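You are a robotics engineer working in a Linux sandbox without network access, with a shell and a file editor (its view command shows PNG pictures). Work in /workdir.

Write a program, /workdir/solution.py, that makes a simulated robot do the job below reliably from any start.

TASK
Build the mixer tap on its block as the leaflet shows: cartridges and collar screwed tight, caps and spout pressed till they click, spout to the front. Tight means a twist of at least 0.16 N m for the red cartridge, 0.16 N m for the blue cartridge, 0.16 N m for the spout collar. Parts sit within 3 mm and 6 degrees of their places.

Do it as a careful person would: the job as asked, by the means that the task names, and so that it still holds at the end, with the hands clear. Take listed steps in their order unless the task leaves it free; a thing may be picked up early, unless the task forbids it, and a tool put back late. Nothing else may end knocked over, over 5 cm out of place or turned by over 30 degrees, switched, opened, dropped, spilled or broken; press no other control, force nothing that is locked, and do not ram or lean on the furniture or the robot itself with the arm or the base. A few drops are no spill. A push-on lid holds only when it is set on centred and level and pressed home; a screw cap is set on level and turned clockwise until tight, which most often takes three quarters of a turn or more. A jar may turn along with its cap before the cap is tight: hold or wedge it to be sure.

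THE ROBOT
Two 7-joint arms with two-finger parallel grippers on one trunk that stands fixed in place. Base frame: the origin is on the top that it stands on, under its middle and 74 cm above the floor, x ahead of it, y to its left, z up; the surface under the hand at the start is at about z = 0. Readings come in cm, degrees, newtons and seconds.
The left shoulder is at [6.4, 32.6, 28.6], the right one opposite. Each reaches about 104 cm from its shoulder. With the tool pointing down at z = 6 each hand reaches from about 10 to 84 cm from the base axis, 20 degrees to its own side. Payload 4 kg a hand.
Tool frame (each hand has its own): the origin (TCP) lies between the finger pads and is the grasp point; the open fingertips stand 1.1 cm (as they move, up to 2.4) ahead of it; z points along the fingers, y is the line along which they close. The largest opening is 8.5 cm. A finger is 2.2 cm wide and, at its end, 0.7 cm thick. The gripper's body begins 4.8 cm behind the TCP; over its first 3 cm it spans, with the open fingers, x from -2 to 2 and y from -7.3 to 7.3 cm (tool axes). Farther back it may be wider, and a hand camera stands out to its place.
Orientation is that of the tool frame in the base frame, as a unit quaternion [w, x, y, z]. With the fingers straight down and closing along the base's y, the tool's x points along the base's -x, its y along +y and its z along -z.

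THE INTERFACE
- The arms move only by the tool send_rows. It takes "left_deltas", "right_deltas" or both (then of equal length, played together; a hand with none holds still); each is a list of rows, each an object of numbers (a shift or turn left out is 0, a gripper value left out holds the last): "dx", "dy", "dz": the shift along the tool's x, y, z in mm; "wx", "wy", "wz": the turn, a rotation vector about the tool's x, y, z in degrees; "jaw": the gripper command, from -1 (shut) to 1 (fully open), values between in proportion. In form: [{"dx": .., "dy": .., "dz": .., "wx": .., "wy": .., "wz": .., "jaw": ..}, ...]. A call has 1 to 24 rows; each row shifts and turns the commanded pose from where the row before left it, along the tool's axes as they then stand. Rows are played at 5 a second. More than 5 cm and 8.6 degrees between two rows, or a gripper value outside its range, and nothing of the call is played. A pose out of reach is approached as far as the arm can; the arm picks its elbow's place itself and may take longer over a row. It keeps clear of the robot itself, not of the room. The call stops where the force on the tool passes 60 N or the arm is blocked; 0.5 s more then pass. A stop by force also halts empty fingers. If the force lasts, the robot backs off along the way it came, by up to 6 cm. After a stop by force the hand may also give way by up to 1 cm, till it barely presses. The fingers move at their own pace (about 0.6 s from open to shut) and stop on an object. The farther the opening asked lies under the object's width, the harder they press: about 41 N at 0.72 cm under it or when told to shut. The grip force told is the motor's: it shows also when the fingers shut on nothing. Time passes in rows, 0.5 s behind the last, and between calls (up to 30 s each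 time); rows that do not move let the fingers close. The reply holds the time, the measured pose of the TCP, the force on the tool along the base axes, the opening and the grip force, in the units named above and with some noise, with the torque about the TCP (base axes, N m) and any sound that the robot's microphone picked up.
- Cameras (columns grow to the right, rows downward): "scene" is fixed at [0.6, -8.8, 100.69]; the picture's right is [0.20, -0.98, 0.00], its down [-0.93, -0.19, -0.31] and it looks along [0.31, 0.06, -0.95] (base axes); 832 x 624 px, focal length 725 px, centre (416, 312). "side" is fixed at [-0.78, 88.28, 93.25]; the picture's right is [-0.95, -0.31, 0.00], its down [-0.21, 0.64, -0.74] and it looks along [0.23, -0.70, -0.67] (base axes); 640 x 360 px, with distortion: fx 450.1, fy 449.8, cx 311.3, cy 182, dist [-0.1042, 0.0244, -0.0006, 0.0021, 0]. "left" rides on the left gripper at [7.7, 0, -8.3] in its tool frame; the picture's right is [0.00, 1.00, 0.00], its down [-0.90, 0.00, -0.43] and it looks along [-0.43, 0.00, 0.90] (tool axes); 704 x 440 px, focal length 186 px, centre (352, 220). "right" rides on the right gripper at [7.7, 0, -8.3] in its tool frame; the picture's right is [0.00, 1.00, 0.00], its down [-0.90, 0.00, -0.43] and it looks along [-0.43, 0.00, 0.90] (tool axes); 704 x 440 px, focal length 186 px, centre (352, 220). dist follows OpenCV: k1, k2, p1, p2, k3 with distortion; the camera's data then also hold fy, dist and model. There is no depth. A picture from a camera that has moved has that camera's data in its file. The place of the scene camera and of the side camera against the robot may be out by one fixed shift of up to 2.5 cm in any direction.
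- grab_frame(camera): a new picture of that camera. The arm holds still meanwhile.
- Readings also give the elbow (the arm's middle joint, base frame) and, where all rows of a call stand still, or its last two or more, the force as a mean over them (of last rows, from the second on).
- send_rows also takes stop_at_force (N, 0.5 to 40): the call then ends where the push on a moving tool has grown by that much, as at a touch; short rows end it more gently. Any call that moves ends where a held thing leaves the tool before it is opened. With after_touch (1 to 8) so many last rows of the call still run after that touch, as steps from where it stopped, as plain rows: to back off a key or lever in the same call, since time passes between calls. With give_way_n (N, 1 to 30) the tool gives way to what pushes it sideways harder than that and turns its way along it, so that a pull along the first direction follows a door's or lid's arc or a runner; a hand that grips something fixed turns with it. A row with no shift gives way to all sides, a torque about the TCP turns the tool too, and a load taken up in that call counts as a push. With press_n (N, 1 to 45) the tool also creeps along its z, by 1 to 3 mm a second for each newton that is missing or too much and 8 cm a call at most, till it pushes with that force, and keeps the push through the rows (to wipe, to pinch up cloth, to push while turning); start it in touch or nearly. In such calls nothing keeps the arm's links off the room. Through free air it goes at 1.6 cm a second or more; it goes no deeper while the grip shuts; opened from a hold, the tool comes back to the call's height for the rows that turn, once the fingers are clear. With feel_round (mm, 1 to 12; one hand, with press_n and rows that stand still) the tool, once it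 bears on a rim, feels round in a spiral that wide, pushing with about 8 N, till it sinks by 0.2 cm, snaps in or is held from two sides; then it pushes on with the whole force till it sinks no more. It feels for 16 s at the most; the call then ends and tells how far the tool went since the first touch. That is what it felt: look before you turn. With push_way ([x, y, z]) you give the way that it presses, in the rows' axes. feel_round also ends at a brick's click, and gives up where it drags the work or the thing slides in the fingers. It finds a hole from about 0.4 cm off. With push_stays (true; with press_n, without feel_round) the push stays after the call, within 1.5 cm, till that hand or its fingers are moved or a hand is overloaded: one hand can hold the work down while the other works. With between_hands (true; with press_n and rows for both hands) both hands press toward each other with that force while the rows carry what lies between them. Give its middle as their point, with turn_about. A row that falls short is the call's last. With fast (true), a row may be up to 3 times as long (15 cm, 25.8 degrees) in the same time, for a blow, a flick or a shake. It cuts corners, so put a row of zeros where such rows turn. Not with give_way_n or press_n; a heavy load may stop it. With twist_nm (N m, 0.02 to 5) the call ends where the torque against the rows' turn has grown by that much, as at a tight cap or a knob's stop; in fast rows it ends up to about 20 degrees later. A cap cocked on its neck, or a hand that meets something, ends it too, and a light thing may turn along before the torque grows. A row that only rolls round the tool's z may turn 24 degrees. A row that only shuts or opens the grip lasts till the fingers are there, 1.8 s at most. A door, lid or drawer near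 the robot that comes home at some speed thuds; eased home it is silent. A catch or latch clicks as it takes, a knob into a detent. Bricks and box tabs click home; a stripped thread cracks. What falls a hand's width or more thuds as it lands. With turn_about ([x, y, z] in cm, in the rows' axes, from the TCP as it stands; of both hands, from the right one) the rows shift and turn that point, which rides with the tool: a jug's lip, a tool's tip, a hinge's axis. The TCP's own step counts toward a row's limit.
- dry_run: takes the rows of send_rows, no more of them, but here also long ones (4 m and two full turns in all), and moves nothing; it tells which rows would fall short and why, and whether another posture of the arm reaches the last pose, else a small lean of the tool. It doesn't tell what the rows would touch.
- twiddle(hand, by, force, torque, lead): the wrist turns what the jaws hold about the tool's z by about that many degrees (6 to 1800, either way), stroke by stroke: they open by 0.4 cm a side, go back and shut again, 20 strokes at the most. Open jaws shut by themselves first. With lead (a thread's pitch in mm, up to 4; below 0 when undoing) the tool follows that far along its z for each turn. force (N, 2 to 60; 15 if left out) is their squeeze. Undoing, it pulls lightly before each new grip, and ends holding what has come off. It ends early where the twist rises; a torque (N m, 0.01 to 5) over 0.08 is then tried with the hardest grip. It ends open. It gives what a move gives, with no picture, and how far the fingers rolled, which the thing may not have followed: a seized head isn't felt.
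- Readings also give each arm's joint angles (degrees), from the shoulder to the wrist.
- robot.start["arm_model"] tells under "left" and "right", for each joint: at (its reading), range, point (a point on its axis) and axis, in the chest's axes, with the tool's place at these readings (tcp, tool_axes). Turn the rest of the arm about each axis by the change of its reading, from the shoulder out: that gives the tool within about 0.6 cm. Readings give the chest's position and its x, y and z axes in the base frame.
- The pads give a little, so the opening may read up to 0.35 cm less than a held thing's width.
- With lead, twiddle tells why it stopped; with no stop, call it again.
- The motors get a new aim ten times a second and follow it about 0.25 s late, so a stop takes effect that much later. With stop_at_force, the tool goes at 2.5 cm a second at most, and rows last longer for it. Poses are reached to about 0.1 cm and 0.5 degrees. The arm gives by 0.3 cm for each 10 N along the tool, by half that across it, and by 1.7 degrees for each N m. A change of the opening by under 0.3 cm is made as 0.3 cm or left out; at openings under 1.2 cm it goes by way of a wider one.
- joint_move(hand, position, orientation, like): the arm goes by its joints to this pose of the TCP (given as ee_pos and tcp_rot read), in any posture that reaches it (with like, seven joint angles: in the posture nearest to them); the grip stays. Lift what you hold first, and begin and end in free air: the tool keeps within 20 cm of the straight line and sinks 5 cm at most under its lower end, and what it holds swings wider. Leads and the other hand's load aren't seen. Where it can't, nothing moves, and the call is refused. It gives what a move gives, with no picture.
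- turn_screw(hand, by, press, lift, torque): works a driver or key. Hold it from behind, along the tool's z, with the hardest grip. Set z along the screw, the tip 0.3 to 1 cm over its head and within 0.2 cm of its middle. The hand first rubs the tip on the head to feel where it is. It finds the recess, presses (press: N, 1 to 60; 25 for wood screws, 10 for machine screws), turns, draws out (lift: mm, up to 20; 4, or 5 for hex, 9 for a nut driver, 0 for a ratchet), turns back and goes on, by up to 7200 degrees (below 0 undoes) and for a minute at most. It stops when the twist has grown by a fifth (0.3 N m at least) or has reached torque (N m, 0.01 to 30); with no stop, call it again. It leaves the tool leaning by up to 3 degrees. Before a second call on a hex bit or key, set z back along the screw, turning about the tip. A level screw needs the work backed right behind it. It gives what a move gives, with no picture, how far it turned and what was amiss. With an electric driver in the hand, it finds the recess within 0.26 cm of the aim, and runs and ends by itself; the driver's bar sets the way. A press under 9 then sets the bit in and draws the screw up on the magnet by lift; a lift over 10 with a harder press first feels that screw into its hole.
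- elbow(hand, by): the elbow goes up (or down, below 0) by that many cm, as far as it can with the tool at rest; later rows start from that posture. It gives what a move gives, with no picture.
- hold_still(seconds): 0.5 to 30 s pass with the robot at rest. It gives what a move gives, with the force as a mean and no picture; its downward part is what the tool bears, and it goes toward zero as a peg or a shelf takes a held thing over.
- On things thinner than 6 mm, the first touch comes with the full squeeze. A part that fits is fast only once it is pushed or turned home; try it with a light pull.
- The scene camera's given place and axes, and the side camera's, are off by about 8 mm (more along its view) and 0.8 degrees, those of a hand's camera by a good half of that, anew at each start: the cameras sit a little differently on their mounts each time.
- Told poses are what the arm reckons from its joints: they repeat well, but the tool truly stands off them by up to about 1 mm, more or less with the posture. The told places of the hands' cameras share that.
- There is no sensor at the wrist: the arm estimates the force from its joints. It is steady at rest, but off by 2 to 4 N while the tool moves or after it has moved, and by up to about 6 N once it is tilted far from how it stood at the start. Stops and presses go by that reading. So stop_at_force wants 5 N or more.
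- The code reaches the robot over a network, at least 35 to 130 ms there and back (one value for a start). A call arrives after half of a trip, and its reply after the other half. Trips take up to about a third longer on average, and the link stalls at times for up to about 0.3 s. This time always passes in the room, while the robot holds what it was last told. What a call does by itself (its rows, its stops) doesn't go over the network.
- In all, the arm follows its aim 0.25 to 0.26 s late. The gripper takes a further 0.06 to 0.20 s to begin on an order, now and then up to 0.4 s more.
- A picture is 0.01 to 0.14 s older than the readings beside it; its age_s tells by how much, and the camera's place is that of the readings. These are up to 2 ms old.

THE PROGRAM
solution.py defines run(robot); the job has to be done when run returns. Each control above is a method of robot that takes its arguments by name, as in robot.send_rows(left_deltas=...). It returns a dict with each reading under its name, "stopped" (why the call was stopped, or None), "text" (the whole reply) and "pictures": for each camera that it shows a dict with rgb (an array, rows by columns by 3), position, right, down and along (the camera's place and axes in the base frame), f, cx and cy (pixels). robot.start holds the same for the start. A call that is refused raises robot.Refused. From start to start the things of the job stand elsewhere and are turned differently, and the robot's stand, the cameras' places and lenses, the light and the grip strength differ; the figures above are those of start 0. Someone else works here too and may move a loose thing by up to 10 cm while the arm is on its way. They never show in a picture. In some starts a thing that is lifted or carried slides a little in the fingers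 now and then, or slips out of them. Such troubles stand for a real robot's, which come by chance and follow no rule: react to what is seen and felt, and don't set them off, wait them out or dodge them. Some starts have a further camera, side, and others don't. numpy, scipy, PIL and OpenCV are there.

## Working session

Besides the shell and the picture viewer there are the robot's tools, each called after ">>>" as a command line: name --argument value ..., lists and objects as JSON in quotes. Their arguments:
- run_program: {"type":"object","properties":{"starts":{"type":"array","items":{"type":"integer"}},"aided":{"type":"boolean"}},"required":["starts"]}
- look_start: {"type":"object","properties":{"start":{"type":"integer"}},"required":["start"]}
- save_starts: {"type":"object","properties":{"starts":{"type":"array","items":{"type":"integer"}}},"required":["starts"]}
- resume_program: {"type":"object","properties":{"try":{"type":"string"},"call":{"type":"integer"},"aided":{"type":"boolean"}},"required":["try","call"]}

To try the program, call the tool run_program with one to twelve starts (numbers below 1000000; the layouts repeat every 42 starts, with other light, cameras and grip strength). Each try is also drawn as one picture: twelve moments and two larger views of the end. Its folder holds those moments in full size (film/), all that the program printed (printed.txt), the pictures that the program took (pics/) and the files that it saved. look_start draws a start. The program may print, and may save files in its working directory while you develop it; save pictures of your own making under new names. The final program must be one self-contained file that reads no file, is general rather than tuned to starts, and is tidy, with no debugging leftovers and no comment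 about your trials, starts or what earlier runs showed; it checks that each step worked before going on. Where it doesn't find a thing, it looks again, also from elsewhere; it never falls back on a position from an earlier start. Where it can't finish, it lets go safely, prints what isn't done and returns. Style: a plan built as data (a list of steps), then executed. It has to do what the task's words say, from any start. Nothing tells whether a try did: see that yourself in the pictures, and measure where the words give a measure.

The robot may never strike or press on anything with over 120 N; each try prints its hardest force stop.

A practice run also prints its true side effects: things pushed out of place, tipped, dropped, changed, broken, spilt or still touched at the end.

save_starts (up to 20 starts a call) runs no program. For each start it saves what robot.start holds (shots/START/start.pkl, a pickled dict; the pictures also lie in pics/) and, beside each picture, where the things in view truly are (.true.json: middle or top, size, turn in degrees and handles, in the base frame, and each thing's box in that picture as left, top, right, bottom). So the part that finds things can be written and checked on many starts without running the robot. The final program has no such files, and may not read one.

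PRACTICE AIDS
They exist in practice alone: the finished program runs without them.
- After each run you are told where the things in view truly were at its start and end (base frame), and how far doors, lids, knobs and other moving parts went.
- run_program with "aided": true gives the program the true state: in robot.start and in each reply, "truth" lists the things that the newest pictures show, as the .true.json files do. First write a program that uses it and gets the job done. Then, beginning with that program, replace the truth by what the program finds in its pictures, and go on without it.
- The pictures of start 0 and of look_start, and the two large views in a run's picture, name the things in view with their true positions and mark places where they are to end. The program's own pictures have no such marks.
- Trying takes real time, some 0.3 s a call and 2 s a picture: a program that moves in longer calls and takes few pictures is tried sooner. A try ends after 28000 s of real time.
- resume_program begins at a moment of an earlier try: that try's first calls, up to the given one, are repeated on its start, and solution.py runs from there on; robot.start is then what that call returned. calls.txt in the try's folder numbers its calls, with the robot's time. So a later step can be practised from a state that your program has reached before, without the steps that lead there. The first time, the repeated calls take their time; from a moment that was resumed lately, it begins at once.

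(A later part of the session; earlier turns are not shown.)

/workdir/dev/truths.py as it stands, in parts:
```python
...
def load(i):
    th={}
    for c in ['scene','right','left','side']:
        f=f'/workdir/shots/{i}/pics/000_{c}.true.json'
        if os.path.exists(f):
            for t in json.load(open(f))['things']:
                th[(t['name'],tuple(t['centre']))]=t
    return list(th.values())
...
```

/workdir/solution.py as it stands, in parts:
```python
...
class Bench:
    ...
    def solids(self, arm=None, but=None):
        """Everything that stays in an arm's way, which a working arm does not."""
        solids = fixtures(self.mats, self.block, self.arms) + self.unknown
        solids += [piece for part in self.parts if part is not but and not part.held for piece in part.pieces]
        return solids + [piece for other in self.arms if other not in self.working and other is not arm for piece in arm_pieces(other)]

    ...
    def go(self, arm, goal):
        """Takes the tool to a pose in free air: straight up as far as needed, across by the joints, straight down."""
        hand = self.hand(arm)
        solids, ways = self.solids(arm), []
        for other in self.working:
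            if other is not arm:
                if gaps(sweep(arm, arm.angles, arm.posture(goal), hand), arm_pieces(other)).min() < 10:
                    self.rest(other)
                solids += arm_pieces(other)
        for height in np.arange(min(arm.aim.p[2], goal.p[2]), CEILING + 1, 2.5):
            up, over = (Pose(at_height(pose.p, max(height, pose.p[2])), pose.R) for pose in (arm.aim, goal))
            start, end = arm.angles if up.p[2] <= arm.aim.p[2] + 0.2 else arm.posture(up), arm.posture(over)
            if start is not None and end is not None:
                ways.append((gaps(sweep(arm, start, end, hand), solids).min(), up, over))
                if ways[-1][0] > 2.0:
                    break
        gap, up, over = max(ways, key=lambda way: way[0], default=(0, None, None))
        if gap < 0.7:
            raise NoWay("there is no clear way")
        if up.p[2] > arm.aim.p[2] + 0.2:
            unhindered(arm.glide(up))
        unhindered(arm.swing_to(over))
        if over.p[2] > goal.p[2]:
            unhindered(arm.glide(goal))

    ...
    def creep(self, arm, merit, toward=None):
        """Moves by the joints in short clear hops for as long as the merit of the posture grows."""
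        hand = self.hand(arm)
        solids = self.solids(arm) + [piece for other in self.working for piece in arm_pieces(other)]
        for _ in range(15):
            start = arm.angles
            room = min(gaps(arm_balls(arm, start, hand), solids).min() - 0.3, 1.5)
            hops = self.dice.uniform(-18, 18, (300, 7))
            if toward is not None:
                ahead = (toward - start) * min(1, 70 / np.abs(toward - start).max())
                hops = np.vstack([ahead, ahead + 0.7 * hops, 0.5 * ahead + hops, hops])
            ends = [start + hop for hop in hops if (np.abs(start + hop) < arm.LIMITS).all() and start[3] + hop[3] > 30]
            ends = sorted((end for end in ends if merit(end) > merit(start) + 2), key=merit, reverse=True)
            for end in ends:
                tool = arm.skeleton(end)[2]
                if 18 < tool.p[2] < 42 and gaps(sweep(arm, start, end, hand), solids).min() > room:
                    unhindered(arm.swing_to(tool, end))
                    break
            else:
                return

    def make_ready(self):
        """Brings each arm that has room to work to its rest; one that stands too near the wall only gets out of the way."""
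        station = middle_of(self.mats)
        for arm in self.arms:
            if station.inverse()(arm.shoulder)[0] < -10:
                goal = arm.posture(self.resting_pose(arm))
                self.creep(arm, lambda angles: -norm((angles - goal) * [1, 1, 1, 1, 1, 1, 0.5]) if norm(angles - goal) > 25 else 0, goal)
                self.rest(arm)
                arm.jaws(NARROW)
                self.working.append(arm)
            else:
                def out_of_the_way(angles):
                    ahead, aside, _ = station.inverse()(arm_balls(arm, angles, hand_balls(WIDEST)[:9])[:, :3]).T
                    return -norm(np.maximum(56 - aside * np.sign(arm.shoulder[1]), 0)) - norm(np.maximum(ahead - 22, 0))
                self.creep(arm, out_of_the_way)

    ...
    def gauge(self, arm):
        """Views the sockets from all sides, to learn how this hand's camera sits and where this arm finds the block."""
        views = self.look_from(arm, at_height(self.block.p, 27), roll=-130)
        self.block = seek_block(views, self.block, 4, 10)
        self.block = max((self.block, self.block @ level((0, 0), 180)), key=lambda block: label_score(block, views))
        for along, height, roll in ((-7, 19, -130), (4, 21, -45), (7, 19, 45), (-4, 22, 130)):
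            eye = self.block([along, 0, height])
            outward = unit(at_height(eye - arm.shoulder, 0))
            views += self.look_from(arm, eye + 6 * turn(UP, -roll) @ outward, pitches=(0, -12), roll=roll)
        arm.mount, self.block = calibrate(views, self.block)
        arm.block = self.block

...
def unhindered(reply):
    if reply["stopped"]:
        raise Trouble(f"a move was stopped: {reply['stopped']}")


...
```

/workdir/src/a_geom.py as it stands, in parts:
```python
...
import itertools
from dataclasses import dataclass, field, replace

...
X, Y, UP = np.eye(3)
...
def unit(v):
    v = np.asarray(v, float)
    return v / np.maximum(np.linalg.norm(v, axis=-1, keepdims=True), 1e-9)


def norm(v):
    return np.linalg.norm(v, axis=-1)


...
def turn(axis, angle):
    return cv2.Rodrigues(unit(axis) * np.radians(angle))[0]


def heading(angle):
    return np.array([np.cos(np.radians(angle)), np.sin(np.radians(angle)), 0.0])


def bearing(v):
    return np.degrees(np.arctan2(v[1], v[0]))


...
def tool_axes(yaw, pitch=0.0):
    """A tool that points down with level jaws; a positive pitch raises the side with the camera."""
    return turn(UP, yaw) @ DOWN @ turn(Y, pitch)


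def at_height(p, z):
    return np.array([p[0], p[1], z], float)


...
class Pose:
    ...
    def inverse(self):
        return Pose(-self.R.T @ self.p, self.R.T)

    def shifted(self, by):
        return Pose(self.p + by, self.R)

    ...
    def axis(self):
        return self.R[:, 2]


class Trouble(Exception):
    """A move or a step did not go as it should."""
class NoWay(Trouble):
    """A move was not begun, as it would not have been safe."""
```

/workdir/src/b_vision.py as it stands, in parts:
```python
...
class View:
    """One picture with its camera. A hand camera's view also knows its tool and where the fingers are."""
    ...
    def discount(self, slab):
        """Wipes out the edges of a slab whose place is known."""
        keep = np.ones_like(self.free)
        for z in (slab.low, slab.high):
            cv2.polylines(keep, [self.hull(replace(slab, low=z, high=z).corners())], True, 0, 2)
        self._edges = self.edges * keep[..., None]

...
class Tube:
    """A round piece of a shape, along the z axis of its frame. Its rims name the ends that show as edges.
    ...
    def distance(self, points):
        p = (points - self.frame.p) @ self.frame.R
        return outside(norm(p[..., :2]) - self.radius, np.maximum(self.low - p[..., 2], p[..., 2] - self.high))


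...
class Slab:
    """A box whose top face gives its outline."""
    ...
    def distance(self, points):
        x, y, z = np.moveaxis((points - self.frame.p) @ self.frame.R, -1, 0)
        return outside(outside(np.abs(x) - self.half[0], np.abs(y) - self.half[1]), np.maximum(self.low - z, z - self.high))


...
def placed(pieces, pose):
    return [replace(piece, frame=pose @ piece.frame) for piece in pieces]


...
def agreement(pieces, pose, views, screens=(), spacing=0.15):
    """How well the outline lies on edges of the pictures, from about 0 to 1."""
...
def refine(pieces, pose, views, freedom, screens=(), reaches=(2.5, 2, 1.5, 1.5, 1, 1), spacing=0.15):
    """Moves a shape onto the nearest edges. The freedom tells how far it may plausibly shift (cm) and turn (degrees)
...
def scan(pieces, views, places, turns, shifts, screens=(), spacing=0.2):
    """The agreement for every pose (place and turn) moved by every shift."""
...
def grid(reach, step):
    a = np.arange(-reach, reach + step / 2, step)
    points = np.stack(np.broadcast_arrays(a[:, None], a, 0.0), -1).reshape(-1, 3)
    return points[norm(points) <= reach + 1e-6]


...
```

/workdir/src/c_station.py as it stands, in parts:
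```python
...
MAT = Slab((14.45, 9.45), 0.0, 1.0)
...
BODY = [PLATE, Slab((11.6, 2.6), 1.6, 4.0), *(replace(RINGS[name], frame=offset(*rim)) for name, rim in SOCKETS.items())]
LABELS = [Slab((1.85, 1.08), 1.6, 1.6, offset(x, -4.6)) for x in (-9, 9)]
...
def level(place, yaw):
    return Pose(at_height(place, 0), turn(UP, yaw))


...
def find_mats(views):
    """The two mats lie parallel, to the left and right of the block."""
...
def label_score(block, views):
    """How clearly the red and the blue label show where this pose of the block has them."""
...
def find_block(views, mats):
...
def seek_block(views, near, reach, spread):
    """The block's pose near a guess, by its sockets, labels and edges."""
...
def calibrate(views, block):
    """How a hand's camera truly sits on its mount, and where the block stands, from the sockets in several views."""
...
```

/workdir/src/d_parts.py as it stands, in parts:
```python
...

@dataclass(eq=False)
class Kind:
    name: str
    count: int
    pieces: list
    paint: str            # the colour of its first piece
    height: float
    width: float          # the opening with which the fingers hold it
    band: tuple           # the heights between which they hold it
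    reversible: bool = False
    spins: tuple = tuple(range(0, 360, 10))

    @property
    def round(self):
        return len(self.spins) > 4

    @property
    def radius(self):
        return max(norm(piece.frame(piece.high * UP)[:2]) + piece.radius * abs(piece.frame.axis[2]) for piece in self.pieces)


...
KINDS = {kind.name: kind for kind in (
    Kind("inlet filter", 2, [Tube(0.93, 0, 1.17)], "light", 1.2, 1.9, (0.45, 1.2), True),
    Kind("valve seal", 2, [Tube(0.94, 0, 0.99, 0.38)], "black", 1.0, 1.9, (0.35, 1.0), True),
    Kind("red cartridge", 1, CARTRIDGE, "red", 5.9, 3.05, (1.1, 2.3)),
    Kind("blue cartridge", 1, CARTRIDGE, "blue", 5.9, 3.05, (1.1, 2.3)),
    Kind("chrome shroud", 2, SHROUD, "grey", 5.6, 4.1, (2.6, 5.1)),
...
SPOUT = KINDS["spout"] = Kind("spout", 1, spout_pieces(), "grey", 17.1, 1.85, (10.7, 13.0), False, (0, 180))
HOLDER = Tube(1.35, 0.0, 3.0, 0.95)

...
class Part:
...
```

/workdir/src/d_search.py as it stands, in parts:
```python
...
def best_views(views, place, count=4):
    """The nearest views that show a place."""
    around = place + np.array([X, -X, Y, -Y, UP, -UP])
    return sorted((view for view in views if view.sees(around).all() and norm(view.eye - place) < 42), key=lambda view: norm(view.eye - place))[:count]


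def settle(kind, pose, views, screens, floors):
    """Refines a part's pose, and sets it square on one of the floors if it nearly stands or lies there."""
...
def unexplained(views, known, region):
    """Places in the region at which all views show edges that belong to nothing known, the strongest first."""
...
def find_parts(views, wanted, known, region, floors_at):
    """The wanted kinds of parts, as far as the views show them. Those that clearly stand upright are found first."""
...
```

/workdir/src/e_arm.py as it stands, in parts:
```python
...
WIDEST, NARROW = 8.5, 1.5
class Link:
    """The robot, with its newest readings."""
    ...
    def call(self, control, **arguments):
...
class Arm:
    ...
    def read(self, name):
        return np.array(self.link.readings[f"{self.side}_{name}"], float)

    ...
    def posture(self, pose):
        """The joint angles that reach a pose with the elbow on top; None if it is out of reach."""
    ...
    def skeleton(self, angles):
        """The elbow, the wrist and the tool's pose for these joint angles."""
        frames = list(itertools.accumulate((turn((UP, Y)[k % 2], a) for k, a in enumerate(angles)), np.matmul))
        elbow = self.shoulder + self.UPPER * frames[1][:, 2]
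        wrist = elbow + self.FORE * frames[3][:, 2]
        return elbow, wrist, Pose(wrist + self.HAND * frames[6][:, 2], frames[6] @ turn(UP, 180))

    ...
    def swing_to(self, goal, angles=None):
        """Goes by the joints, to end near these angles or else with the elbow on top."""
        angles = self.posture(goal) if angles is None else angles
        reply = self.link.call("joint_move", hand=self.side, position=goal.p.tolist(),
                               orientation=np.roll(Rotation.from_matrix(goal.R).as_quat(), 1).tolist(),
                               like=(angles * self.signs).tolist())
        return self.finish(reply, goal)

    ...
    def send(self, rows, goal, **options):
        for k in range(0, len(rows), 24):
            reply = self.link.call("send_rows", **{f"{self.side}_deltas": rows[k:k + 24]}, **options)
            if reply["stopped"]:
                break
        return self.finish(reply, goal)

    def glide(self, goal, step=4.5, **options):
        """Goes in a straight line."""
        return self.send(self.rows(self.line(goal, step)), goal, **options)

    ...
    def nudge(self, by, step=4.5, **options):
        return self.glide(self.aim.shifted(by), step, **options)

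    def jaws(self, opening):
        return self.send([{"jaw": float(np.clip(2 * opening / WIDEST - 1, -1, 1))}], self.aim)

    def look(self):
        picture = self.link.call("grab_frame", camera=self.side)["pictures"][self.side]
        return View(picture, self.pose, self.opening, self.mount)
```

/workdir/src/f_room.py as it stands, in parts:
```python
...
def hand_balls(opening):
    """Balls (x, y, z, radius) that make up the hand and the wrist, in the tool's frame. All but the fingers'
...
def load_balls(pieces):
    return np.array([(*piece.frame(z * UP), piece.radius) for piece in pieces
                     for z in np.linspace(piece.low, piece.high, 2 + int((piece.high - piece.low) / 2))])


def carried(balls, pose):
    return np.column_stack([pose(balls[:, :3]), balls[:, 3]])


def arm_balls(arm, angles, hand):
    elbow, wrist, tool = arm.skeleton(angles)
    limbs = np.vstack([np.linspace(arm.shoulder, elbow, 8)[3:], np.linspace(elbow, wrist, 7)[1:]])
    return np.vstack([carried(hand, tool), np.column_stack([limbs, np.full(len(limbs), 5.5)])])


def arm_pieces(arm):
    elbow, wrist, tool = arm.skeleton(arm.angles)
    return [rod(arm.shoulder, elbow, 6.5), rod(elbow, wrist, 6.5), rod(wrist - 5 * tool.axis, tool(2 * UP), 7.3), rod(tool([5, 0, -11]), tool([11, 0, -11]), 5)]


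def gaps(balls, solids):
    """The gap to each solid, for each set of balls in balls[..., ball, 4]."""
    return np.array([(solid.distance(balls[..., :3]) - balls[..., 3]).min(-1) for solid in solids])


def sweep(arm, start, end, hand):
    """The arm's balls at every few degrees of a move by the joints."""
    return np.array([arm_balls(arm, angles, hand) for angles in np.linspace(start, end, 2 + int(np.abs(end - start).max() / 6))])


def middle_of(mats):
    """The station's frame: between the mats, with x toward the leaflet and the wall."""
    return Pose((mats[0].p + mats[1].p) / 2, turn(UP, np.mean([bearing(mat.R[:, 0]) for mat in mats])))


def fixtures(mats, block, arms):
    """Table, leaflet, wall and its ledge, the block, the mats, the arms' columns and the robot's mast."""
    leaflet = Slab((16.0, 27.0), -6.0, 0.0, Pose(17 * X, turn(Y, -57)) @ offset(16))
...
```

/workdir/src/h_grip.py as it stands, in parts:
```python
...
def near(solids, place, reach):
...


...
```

View /workdir/start0/pics/000_scene.png

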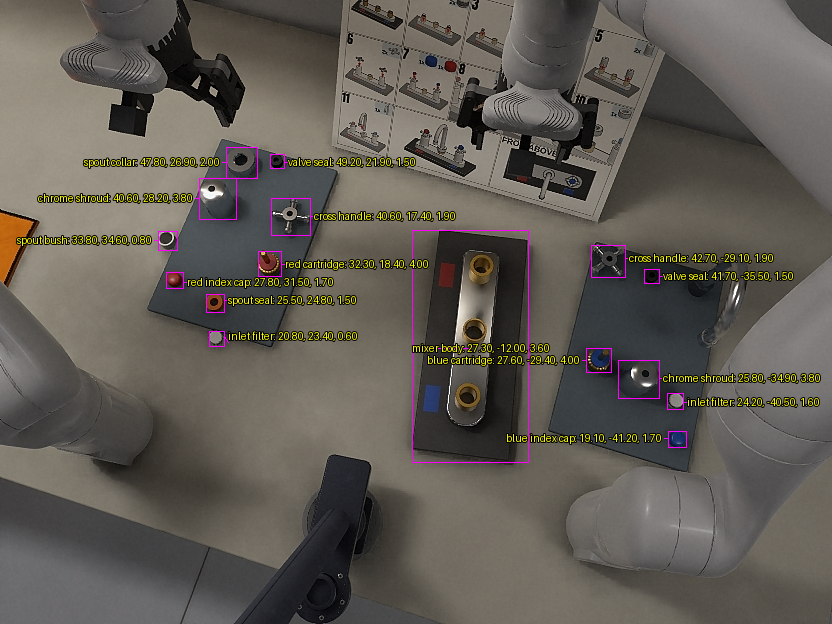

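```bash
cd /workdir; python3 - <<'E'
import re
def sub(f,a,b):
    s=open(f).read(); assert a in s,(f,a); open(f,'w').write(s.replace(a,b,1))
# arm
sub('src/e_arm.py','''    @property
    def angles(self):''','''    @property
    def gripping(self):
        return self.read("grasp_force") > 4

    @property
    def angles(self):''')
sub('src/e_arm.py','''    def jaws(self, opening):''','''    def feel_down(self, by, step=0.2, force=7):
        """Goes down gently, and tells whether it met something."""
        return bool(self.nudge(-by * UP, step, stop_at_force=force)["stopped"])

    def press(self, force, rows=6, **options):
        """Presses straight down, and tells whether something clicked."""
        reply = self.send([{}] * rows, None, press_n=force, push_way=(-UP @ self.aim.R).tolist(), **options)
        return any(sound in reply["text"].partition("heard")[2] for sound in ("snap", "click"))

    def jaws(self, opening):''')
sub('src/d_parts.py','''    spins: tuple = tuple(range(0, 360, 10))
''','''    spins: tuple = ANY
''')
sub('src/d_parts.py','''@dataclass(eq=False)
class Kind:''','''ANY = tuple(range(0, 360, 10))


@dataclass(eq=False)
class Kind:''')
E
cat > src/g_bench.py <<'E'


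# ----------------------------------------------------------------------------------------------
# The bench: what is known of it, and safe ways to move and look over it
# ----------------------------------------------------------------------------------------------

CAMERA = np.array([7.7, 0.0, -8.3])
CEILING = 27.0


def unhindered(reply):
    if reply["stopped"]:
        raise Trouble(f"a move was stopped: {reply['stopped']}")


class Bench:
    def __init__(self, robot):
        self.link = Link(robot)
        self.arms = [Arm(self.link, side) for side in ("left", "right")]
        self.working, self.parts, self.extras, self.blots = [], [], [], []
        self.mats = self.block = None
        self.dice = np.random.default_rng(0)

    @property
    def loose(self):
        return [part for part in self.parts if not part.held and not part.fitted]

    @property
    def surfaces(self):
        return [replace(MAT, frame=mat) for mat in self.mats] + placed(BODY[:2], self.block)

    def floor(self, place):
        return max([0.0] + [slab.high for slab in self.surfaces if slab.distance(at_height(place, slab.high - 0.01)) < 0])

    def solids(self, arm=None, but=None):
        """Everything that stays in an arm's way, which a working arm does not."""
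        solids = fixtures(self.mats, self.block, self.arms) + self.extras
        solids += [piece for part in self.parts if part is not but and not part.held for piece in part.pieces]
        return solids + [piece for other in self.arms if other not in self.working and other is not arm for piece in arm_pieces(other)]

    def crowd(self):
        """The space in which a loose part may stand without having been seen there."""
        return [Slab(np.add(MAT.half, 11), 0.0, 6.5, mat) for mat in self.mats]

    def hand(self, arm):
        balls = hand_balls(arm.opening)
        return np.vstack([balls, load_balls(placed(arm.load.kind.pieces, arm.hold))]) if arm.load else balls

    def by_distance(self, place):
        return sorted(self.working, key=lambda arm: norm((arm.shoulder - place)[:2]))

    # Moving

    def go(self, arm, goal):
        """Takes the tool to a pose in free air: straight up as far as needed, across by the joints, straight down."""
        if arm.posture(goal) is None:
            raise NoWay("the place is out of reach")
        hand = self.hand(arm)
        solids, ways = self.solids(arm) + self.crowd(), []
        for other in self.working:
            if other is not arm:
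                if gaps(sweep(arm, arm.angles, arm.posture(goal), hand), arm_pieces(other)).min() < 10:
                    self.rest(other)
                solids += arm_pieces(other)
        for height in np.arange(min(arm.aim.p[2], goal.p[2]), CEILING + 1, 1.5):
            up, over = (Pose(at_height(pose.p, max(height, pose.p[2])), pose.R) for pose in (arm.aim, goal))
            start, end = arm.angles if up.p[2] <= arm.aim.p[2] + 0.2 else arm.posture(up), arm.posture(over)
            if start is not None and end is not None:
                ways.append((gaps(sweep(arm, start, end, hand), solids).min(), up, over))
                if ways[-1][0] > 1.8:
                    break
        gap, up, over = max(ways, key=lambda way: way[0], default=(0, None, None))
        if gap < 0.7:
            raise NoWay("there is no clear way")
        if up.p[2] > arm.aim.p[2] + 0.2:
            unhindered(arm.glide(up))
        unhindered(arm.swing_to(over))
        if over.p[2] > goal.p[2]:
            unhindered(arm.glide(goal, 2.0))

    def resting_pose(self, arm):
        away = np.sign(arm.shoulder[1]) * 55
        return Pose(at_height(arm.shoulder + 32 * heading(away), 24), tool_axes(away + 180))

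    def rest(self, arm):
        goal = self.resting_pose(arm)
        if norm(arm.pose.p - goal.p) > 3:
            self.go(arm, goal)

    def creep(self, arm, merit, toward=None):
        """Moves by the joints in short clear hops for as long as the merit of the posture grows."""
        hand = self.hand(arm)
        solids = self.solids(arm) + [piece for other in self.working for piece in arm_pieces(other)]
        for _ in range(15):
            start = arm.angles
            room = min(gaps(arm_balls(arm, start, hand), solids).min() - 0.3, 1.5)
            hops = self.dice.uniform(-18, 18, (300, 7))
            if toward is not None:
                ahead = (toward - start) * min(1, 70 / np.abs(toward - start).max())
                hops = np.vstack([ahead, ahead + 0.7 * hops, 0.5 * ahead + hops, hops])
            ends = [start + hop for hop in hops if (np.abs(start + hop) < arm.LIMITS).all() and start[3] + hop[3] > 30]
            ends = sorted((end for end in ends if merit(end) > merit(start) + 2), key=merit, reverse=True)
            for end in ends:
                tool = arm.skeleton(end)[2]
                if 18 < tool.p[2] < 42 and gaps(sweep(arm, start, end, hand), solids).min() > room:
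                    unhindered(arm.swing_to(tool, end))
                    break
            else:
                return

    def make_ready(self):
        """Brings each arm that has room to work to its rest; one that stands too near the wall only gets out of the way."""
        station = middle_of(self.mats)
        for arm in self.arms:
            if station.inverse()(arm.shoulder)[0] < -10:
                goal = arm.posture(self.resting_pose(arm))
                self.creep(arm, lambda angles: -norm((angles - goal) * [1, 1, 1, 1, 1, 1, 0.5]) if norm(angles - goal) > 25 else 0, goal)
                self.rest(arm)
                arm.jaws(NARROW)
                self.working.append(arm)
            else:
                def out_of_the_way(angles):
                    ahead, aside, _ = station.inverse()(arm_balls(arm, angles, hand_balls(WIDEST)[:9])[:, :3]).T
                    return -norm(np.maximum(56 - aside * np.sign(arm.shoulder[1]), 0)) - norm(np.maximum(ahead - 22, 0))
                self.creep(arm, out_of_the_way)

    # Looking

    def vantages(self, arm, eye, target, pitches, roll):
        """Clear poses of the tool from which the camera, at this place or little above it, shows the target."""
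        hand, solids = self.hand(arm), self.solids(arm) + self.crowd()
        options = []
        for rise, (rank, pitch), yaw in itertools.product((0, 2, 4, 7, 10, 14), enumerate(pitches), range(0, 360, 20)):
            axes = tool_axes(yaw, pitch)
            pose = Pose(eye + rise * UP - axes @ CAMERA, axes)
            x, y, z = pose.inverse()(target) - CAMERA
            angles = arm.posture(pose) if pose.p[2] < CEILING and -0.4 < x / z < 0.25 and abs(y) < z else None
            if angles is not None:
                options.append((rise + rank + abs(angles[6] - roll) / 30, pose, angles))
        for _, pose, angles in sorted(options, key=lambda option: option[0]):
            column = np.vstack([carried(hand, pose.shifted(rise * UP)) for rise in np.arange(0, max(20 - pose.p[2], 1), 4)])
            if gaps(np.vstack([column, arm_balls(arm, angles, hand)]), solids).min() > 1.9:
                yield pose

    def look_from(self, arms, eye, target=None, pitches=(0, -15, 15, -30), roll=None):
        """The views, one or none, that the first able arm takes from about this place."""
        target = at_height(eye, 0) if target is None else target
        for arm in arms:
            for pose in itertools.islice(self.vantages(arm, eye, target, pitches, arm.angles[6] if roll is None else roll), 3):
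                with suppress(NoWay):
                    self.go(arm, pose)
                    return [arm.look()]
        return []

    def find_station(self):
        views = [View(self.link.call("grab_frame", camera="scene")["pictures"]["scene"])] + [arm.look() for arm in self.arms]
        _, self.mats = find_mats(views)
        _, self.block = find_block(views, self.mats)
        self.extras = [Slab((21, 16), 0.0, high, mat) for mat, high in zip(self.mats, (7.5, 19.0))] + [Slab((15, 5), 0.0, 7.5, self.block)]

    def gauge(self, arm):
        """Views the sockets from all sides, to learn how this hand's camera sits and where this arm finds the block."""
        views = self.look_from([arm], at_height(self.block.p, 27), pitches=(15, 0, -15), roll=-130)
        self.block = seek_block(views, self.block, 4, 10)
        self.block = max((self.block, self.block @ level((0, 0), 180)), key=lambda block: label_score(block, views))
        for along, height, roll in ((-7, 19, -130), (4, 21, -45), (7, 19, 45), (-4, 22, 130)):
            eye = self.block([along, 0, height])
            outward = unit(at_height(eye - arm.shoulder, 0))
            views += self.look_from([arm], eye + 6 * turn(UP, -roll) @ outward, pitches=(0, -12), roll=roll)
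        arm.mount, self.block = calibrate(views, self.block)
        arm.block = self.block
E
cat > src/g_stock.py <<'E'


# ----------------------------------------------------------------------------------------------
# Keeping track of the parts
# ----------------------------------------------------------------------------------------------

def around(place, reach):
    return lambda points: norm((points - place)[..., :2]) < reach


def floors_about(bench, place):
    return sorted({bench.floor(place + 3.2 * heading(a)) for a in range(0, 360, 45)})


def backdrop(bench, but=None):
    """The known things that show in a picture or hide something in it."""
    parts = [piece for part in bench.parts if part is not but and not part.held for piece in part.pieces]
    upright = [solid for solid in fixtures(bench.mats, bench.block, bench.arms) if 2 < solid.high < 100 or solid.frame.axis[2] < 0.9]
    return parts + upright + placed(LABELS, bench.block) + bench.extras


def seen_again(bench, part, views):
    """The part as these views show it, at or right beside its last place."""
    views = best_views(views, part.middle)
    if not views:
        return replace(part, merit=0.0)
    screens = near(backdrop(bench, but=part), part.middle, 12)
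    shifts = grid(0.6, 0.1)
    scores = scan(part.kind.pieces, views, part.pose.p[None], part.pose.R[None], shifts, screens)[0]
    return max(settle(part.kind, part.pose.shifted(shifts[scores.argmax()]), views, screens, floors_about(bench, part.middle)),
               key=lambda found: found.merit, default=replace(part, merit=0.0))


def take_stock(bench, views, region, doubted=lambda points: False):
    """Brings the loose parts in a region up to date. Those at a doubted place are identified afresh."""
    for view, slab in itertools.product(views, bench.surfaces[:3]):
        view.discount(slab)
    for part in bench.loose:
        if part.kind is not SPOUT and region(part.middle) and best_views(views, part.middle):
            again = None if doubted(part.middle) else seen_again(bench, part, views)
            bench.parts.remove(part)
            if again and again.merit > SURE:
                bench.parts.append(again)
    wanted = [kind for kind in KINDS.values() if kind is not SPOUT
              for _ in range(kind.count - sum(part.kind is kind and (part.fitted or part.held or bool(region(part.middle))) for part in bench.parts))]
    bench.parts += find_parts(views, wanted, backdrop(bench), region, lambda place: floors_about(bench, place))
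    bench.blots = unexplained(views, backdrop(bench), region) + [place for place in bench.blots if not region(place)]


def find_spout(bench, views):
    """The spout stands in a holder near a corner of a mat."""
    options = []
    for mat, half in itertools.product(bench.mats, (0, 180)):
        foot = (mat @ level((0, 0), half))(HOLDER_PLACE)
        close = sorted(views, key=lambda view: norm(view.eye - foot))[:5]
        turns, shifts = np.array([mat.R @ turn(UP, spin) for spin in range(0, 360, 15)]), grid(0.8, 0.15)
        scores = scan(SPOUT.pieces + [HOLDER], close, np.tile(foot, (len(turns), 1)), turns, shifts, spacing=0.3)
        k, cell = np.unravel_index(scores.argmax(), scores.shape)
        pose = refine(SPOUT.pieces + [HOLDER], Pose(foot + shifts[cell], turns[k]), close, (0.3, 0.3, 0, 0, 0, 6), spacing=0.25)
        options.append(Part(SPOUT, pose, agreement(SPOUT.pieces + [HOLDER], pose, close)))
    return max(options, key=lambda part: part.merit)


def view_mats(bench, spread=1.0, height=22):
    return [[view for x, y in ((-11, -7), (0, -7), (11, -7), (11, 7), (0, 7), (-11, 7))
             for view in bench.look_from(bench.by_distance(mat.p), mat([spread * x, spread * y, height]))] for mat in bench.mats]


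def by_the_mats(bench, reach):
    return lambda points: np.min([slab.distance(points) for slab in bench.surfaces[:2]], axis=0) < reach


def survey(bench):
    """Finds the mats exactly, then the spout, and then the other parts."""
    views = view_mats(bench)
    bench.mats = [refine([MAT], mat, close, (1, 1, 0, 0, 0, 2), reaches=(12, 8, 5, 3, 2, 1.5), spacing=0.3) for mat, close in zip(bench.mats, views)]
    spout = find_spout(bench, views[0] + views[1])
    if spout.merit < 0.2:
        raise Trouble("the spout does not show")
    bench.parts, bench.extras = [spout], placed([HOLDER], spout.pose)
    take_stock(bench, views[0] + views[1], by_the_mats(bench, 9))


def ring_of_views(bench, place, radius, height, angles):
    arms = bench.by_distance(place)
    outward = bearing(place - arms[0].shoulder)
    return [view for a in angles for view in bench.look_from(arms, at_height(place + radius * heading(outward + a), height), place)]


def inspect(bench, place):
    """Looks closely at what lies at a place and round it."""
    views = ring_of_views(bench, at_height(place, 2), 6.5, 16.5, (-100, 0, 100))
    take_stock(bench, views, around(place, 9), around(place, 2.5))


def look_around(bench, place):
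    views = [view for a in (45, 135, 225, 315) for view in bench.look_from(bench.by_distance(place), at_height(place + 10 * heading(a), 22))]
    take_stock(bench, views, around(place, 16))


def leads(bench, kind):
    """Places at which a part of this kind may lie. When they run out it looks again, from elsewhere and more widely."""
    for wider in range(4):
        if wider:
            take_stock(bench, sum(view_mats(bench, 0.6 + 0.45 * wider, 19 + 2 * wider), []), by_the_mats(bench, 8 + 6 * wider))
        unsure = [part.middle for part in bench.loose if part.merit < SURE]
        for other in [None, *unsure, *bench.blots[:3]]:
            if other is not None:
                inspect(bench, other)
            for _ in range(4):
                known = [part for part in bench.loose if part.kind is kind]
                if known:
                    yield max(known, key=lambda part: part.merit).middle


def locate(bench, kind):
    """A loose part of this kind, seen closely just now."""
    if kind is SPOUT:
        spout = next(part for part in bench.loose if part.kind is SPOUT)
        views = ring_of_views(bench, spout.pose(9 * UP), 9, 26, (-100, 0, 100))
        spout.pose = refine(SPOUT.pieces + [HOLDER], spout.pose, views, (0.3, 0.3, 0, 0, 0, 3))
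        return spout
    for place in leads(bench, kind):
        inspect(bench, place)
        found = [part for part in bench.loose if part.kind is kind and around(place, 3)(part.middle)]
        if found:
            return max(found, key=lambda part: part.merit)
        look_around(bench, place)
    raise Trouble(f"no {kind.name} is to be seen")
E
python3 - <<'E'
def sub(f,a,b):
    s=open(f).read(); assert a in s,(f,a); open(f,'w').write(s.replace(a,b,1))
sub('/workdir/src/a_geom.py','from dataclasses','from contextlib import suppress\nfrom dataclasses')
sub('/workdir/src/d_parts.py','HOLDER = Tube(1.35, 0.0, 3.0, 0.95)','HOLDER, HOLDER_PLACE = Tube(1.35, 0.0, 3.0, 0.95), (11.5, -6.0, MAT.high)')
E
```

```text
(no output)
```

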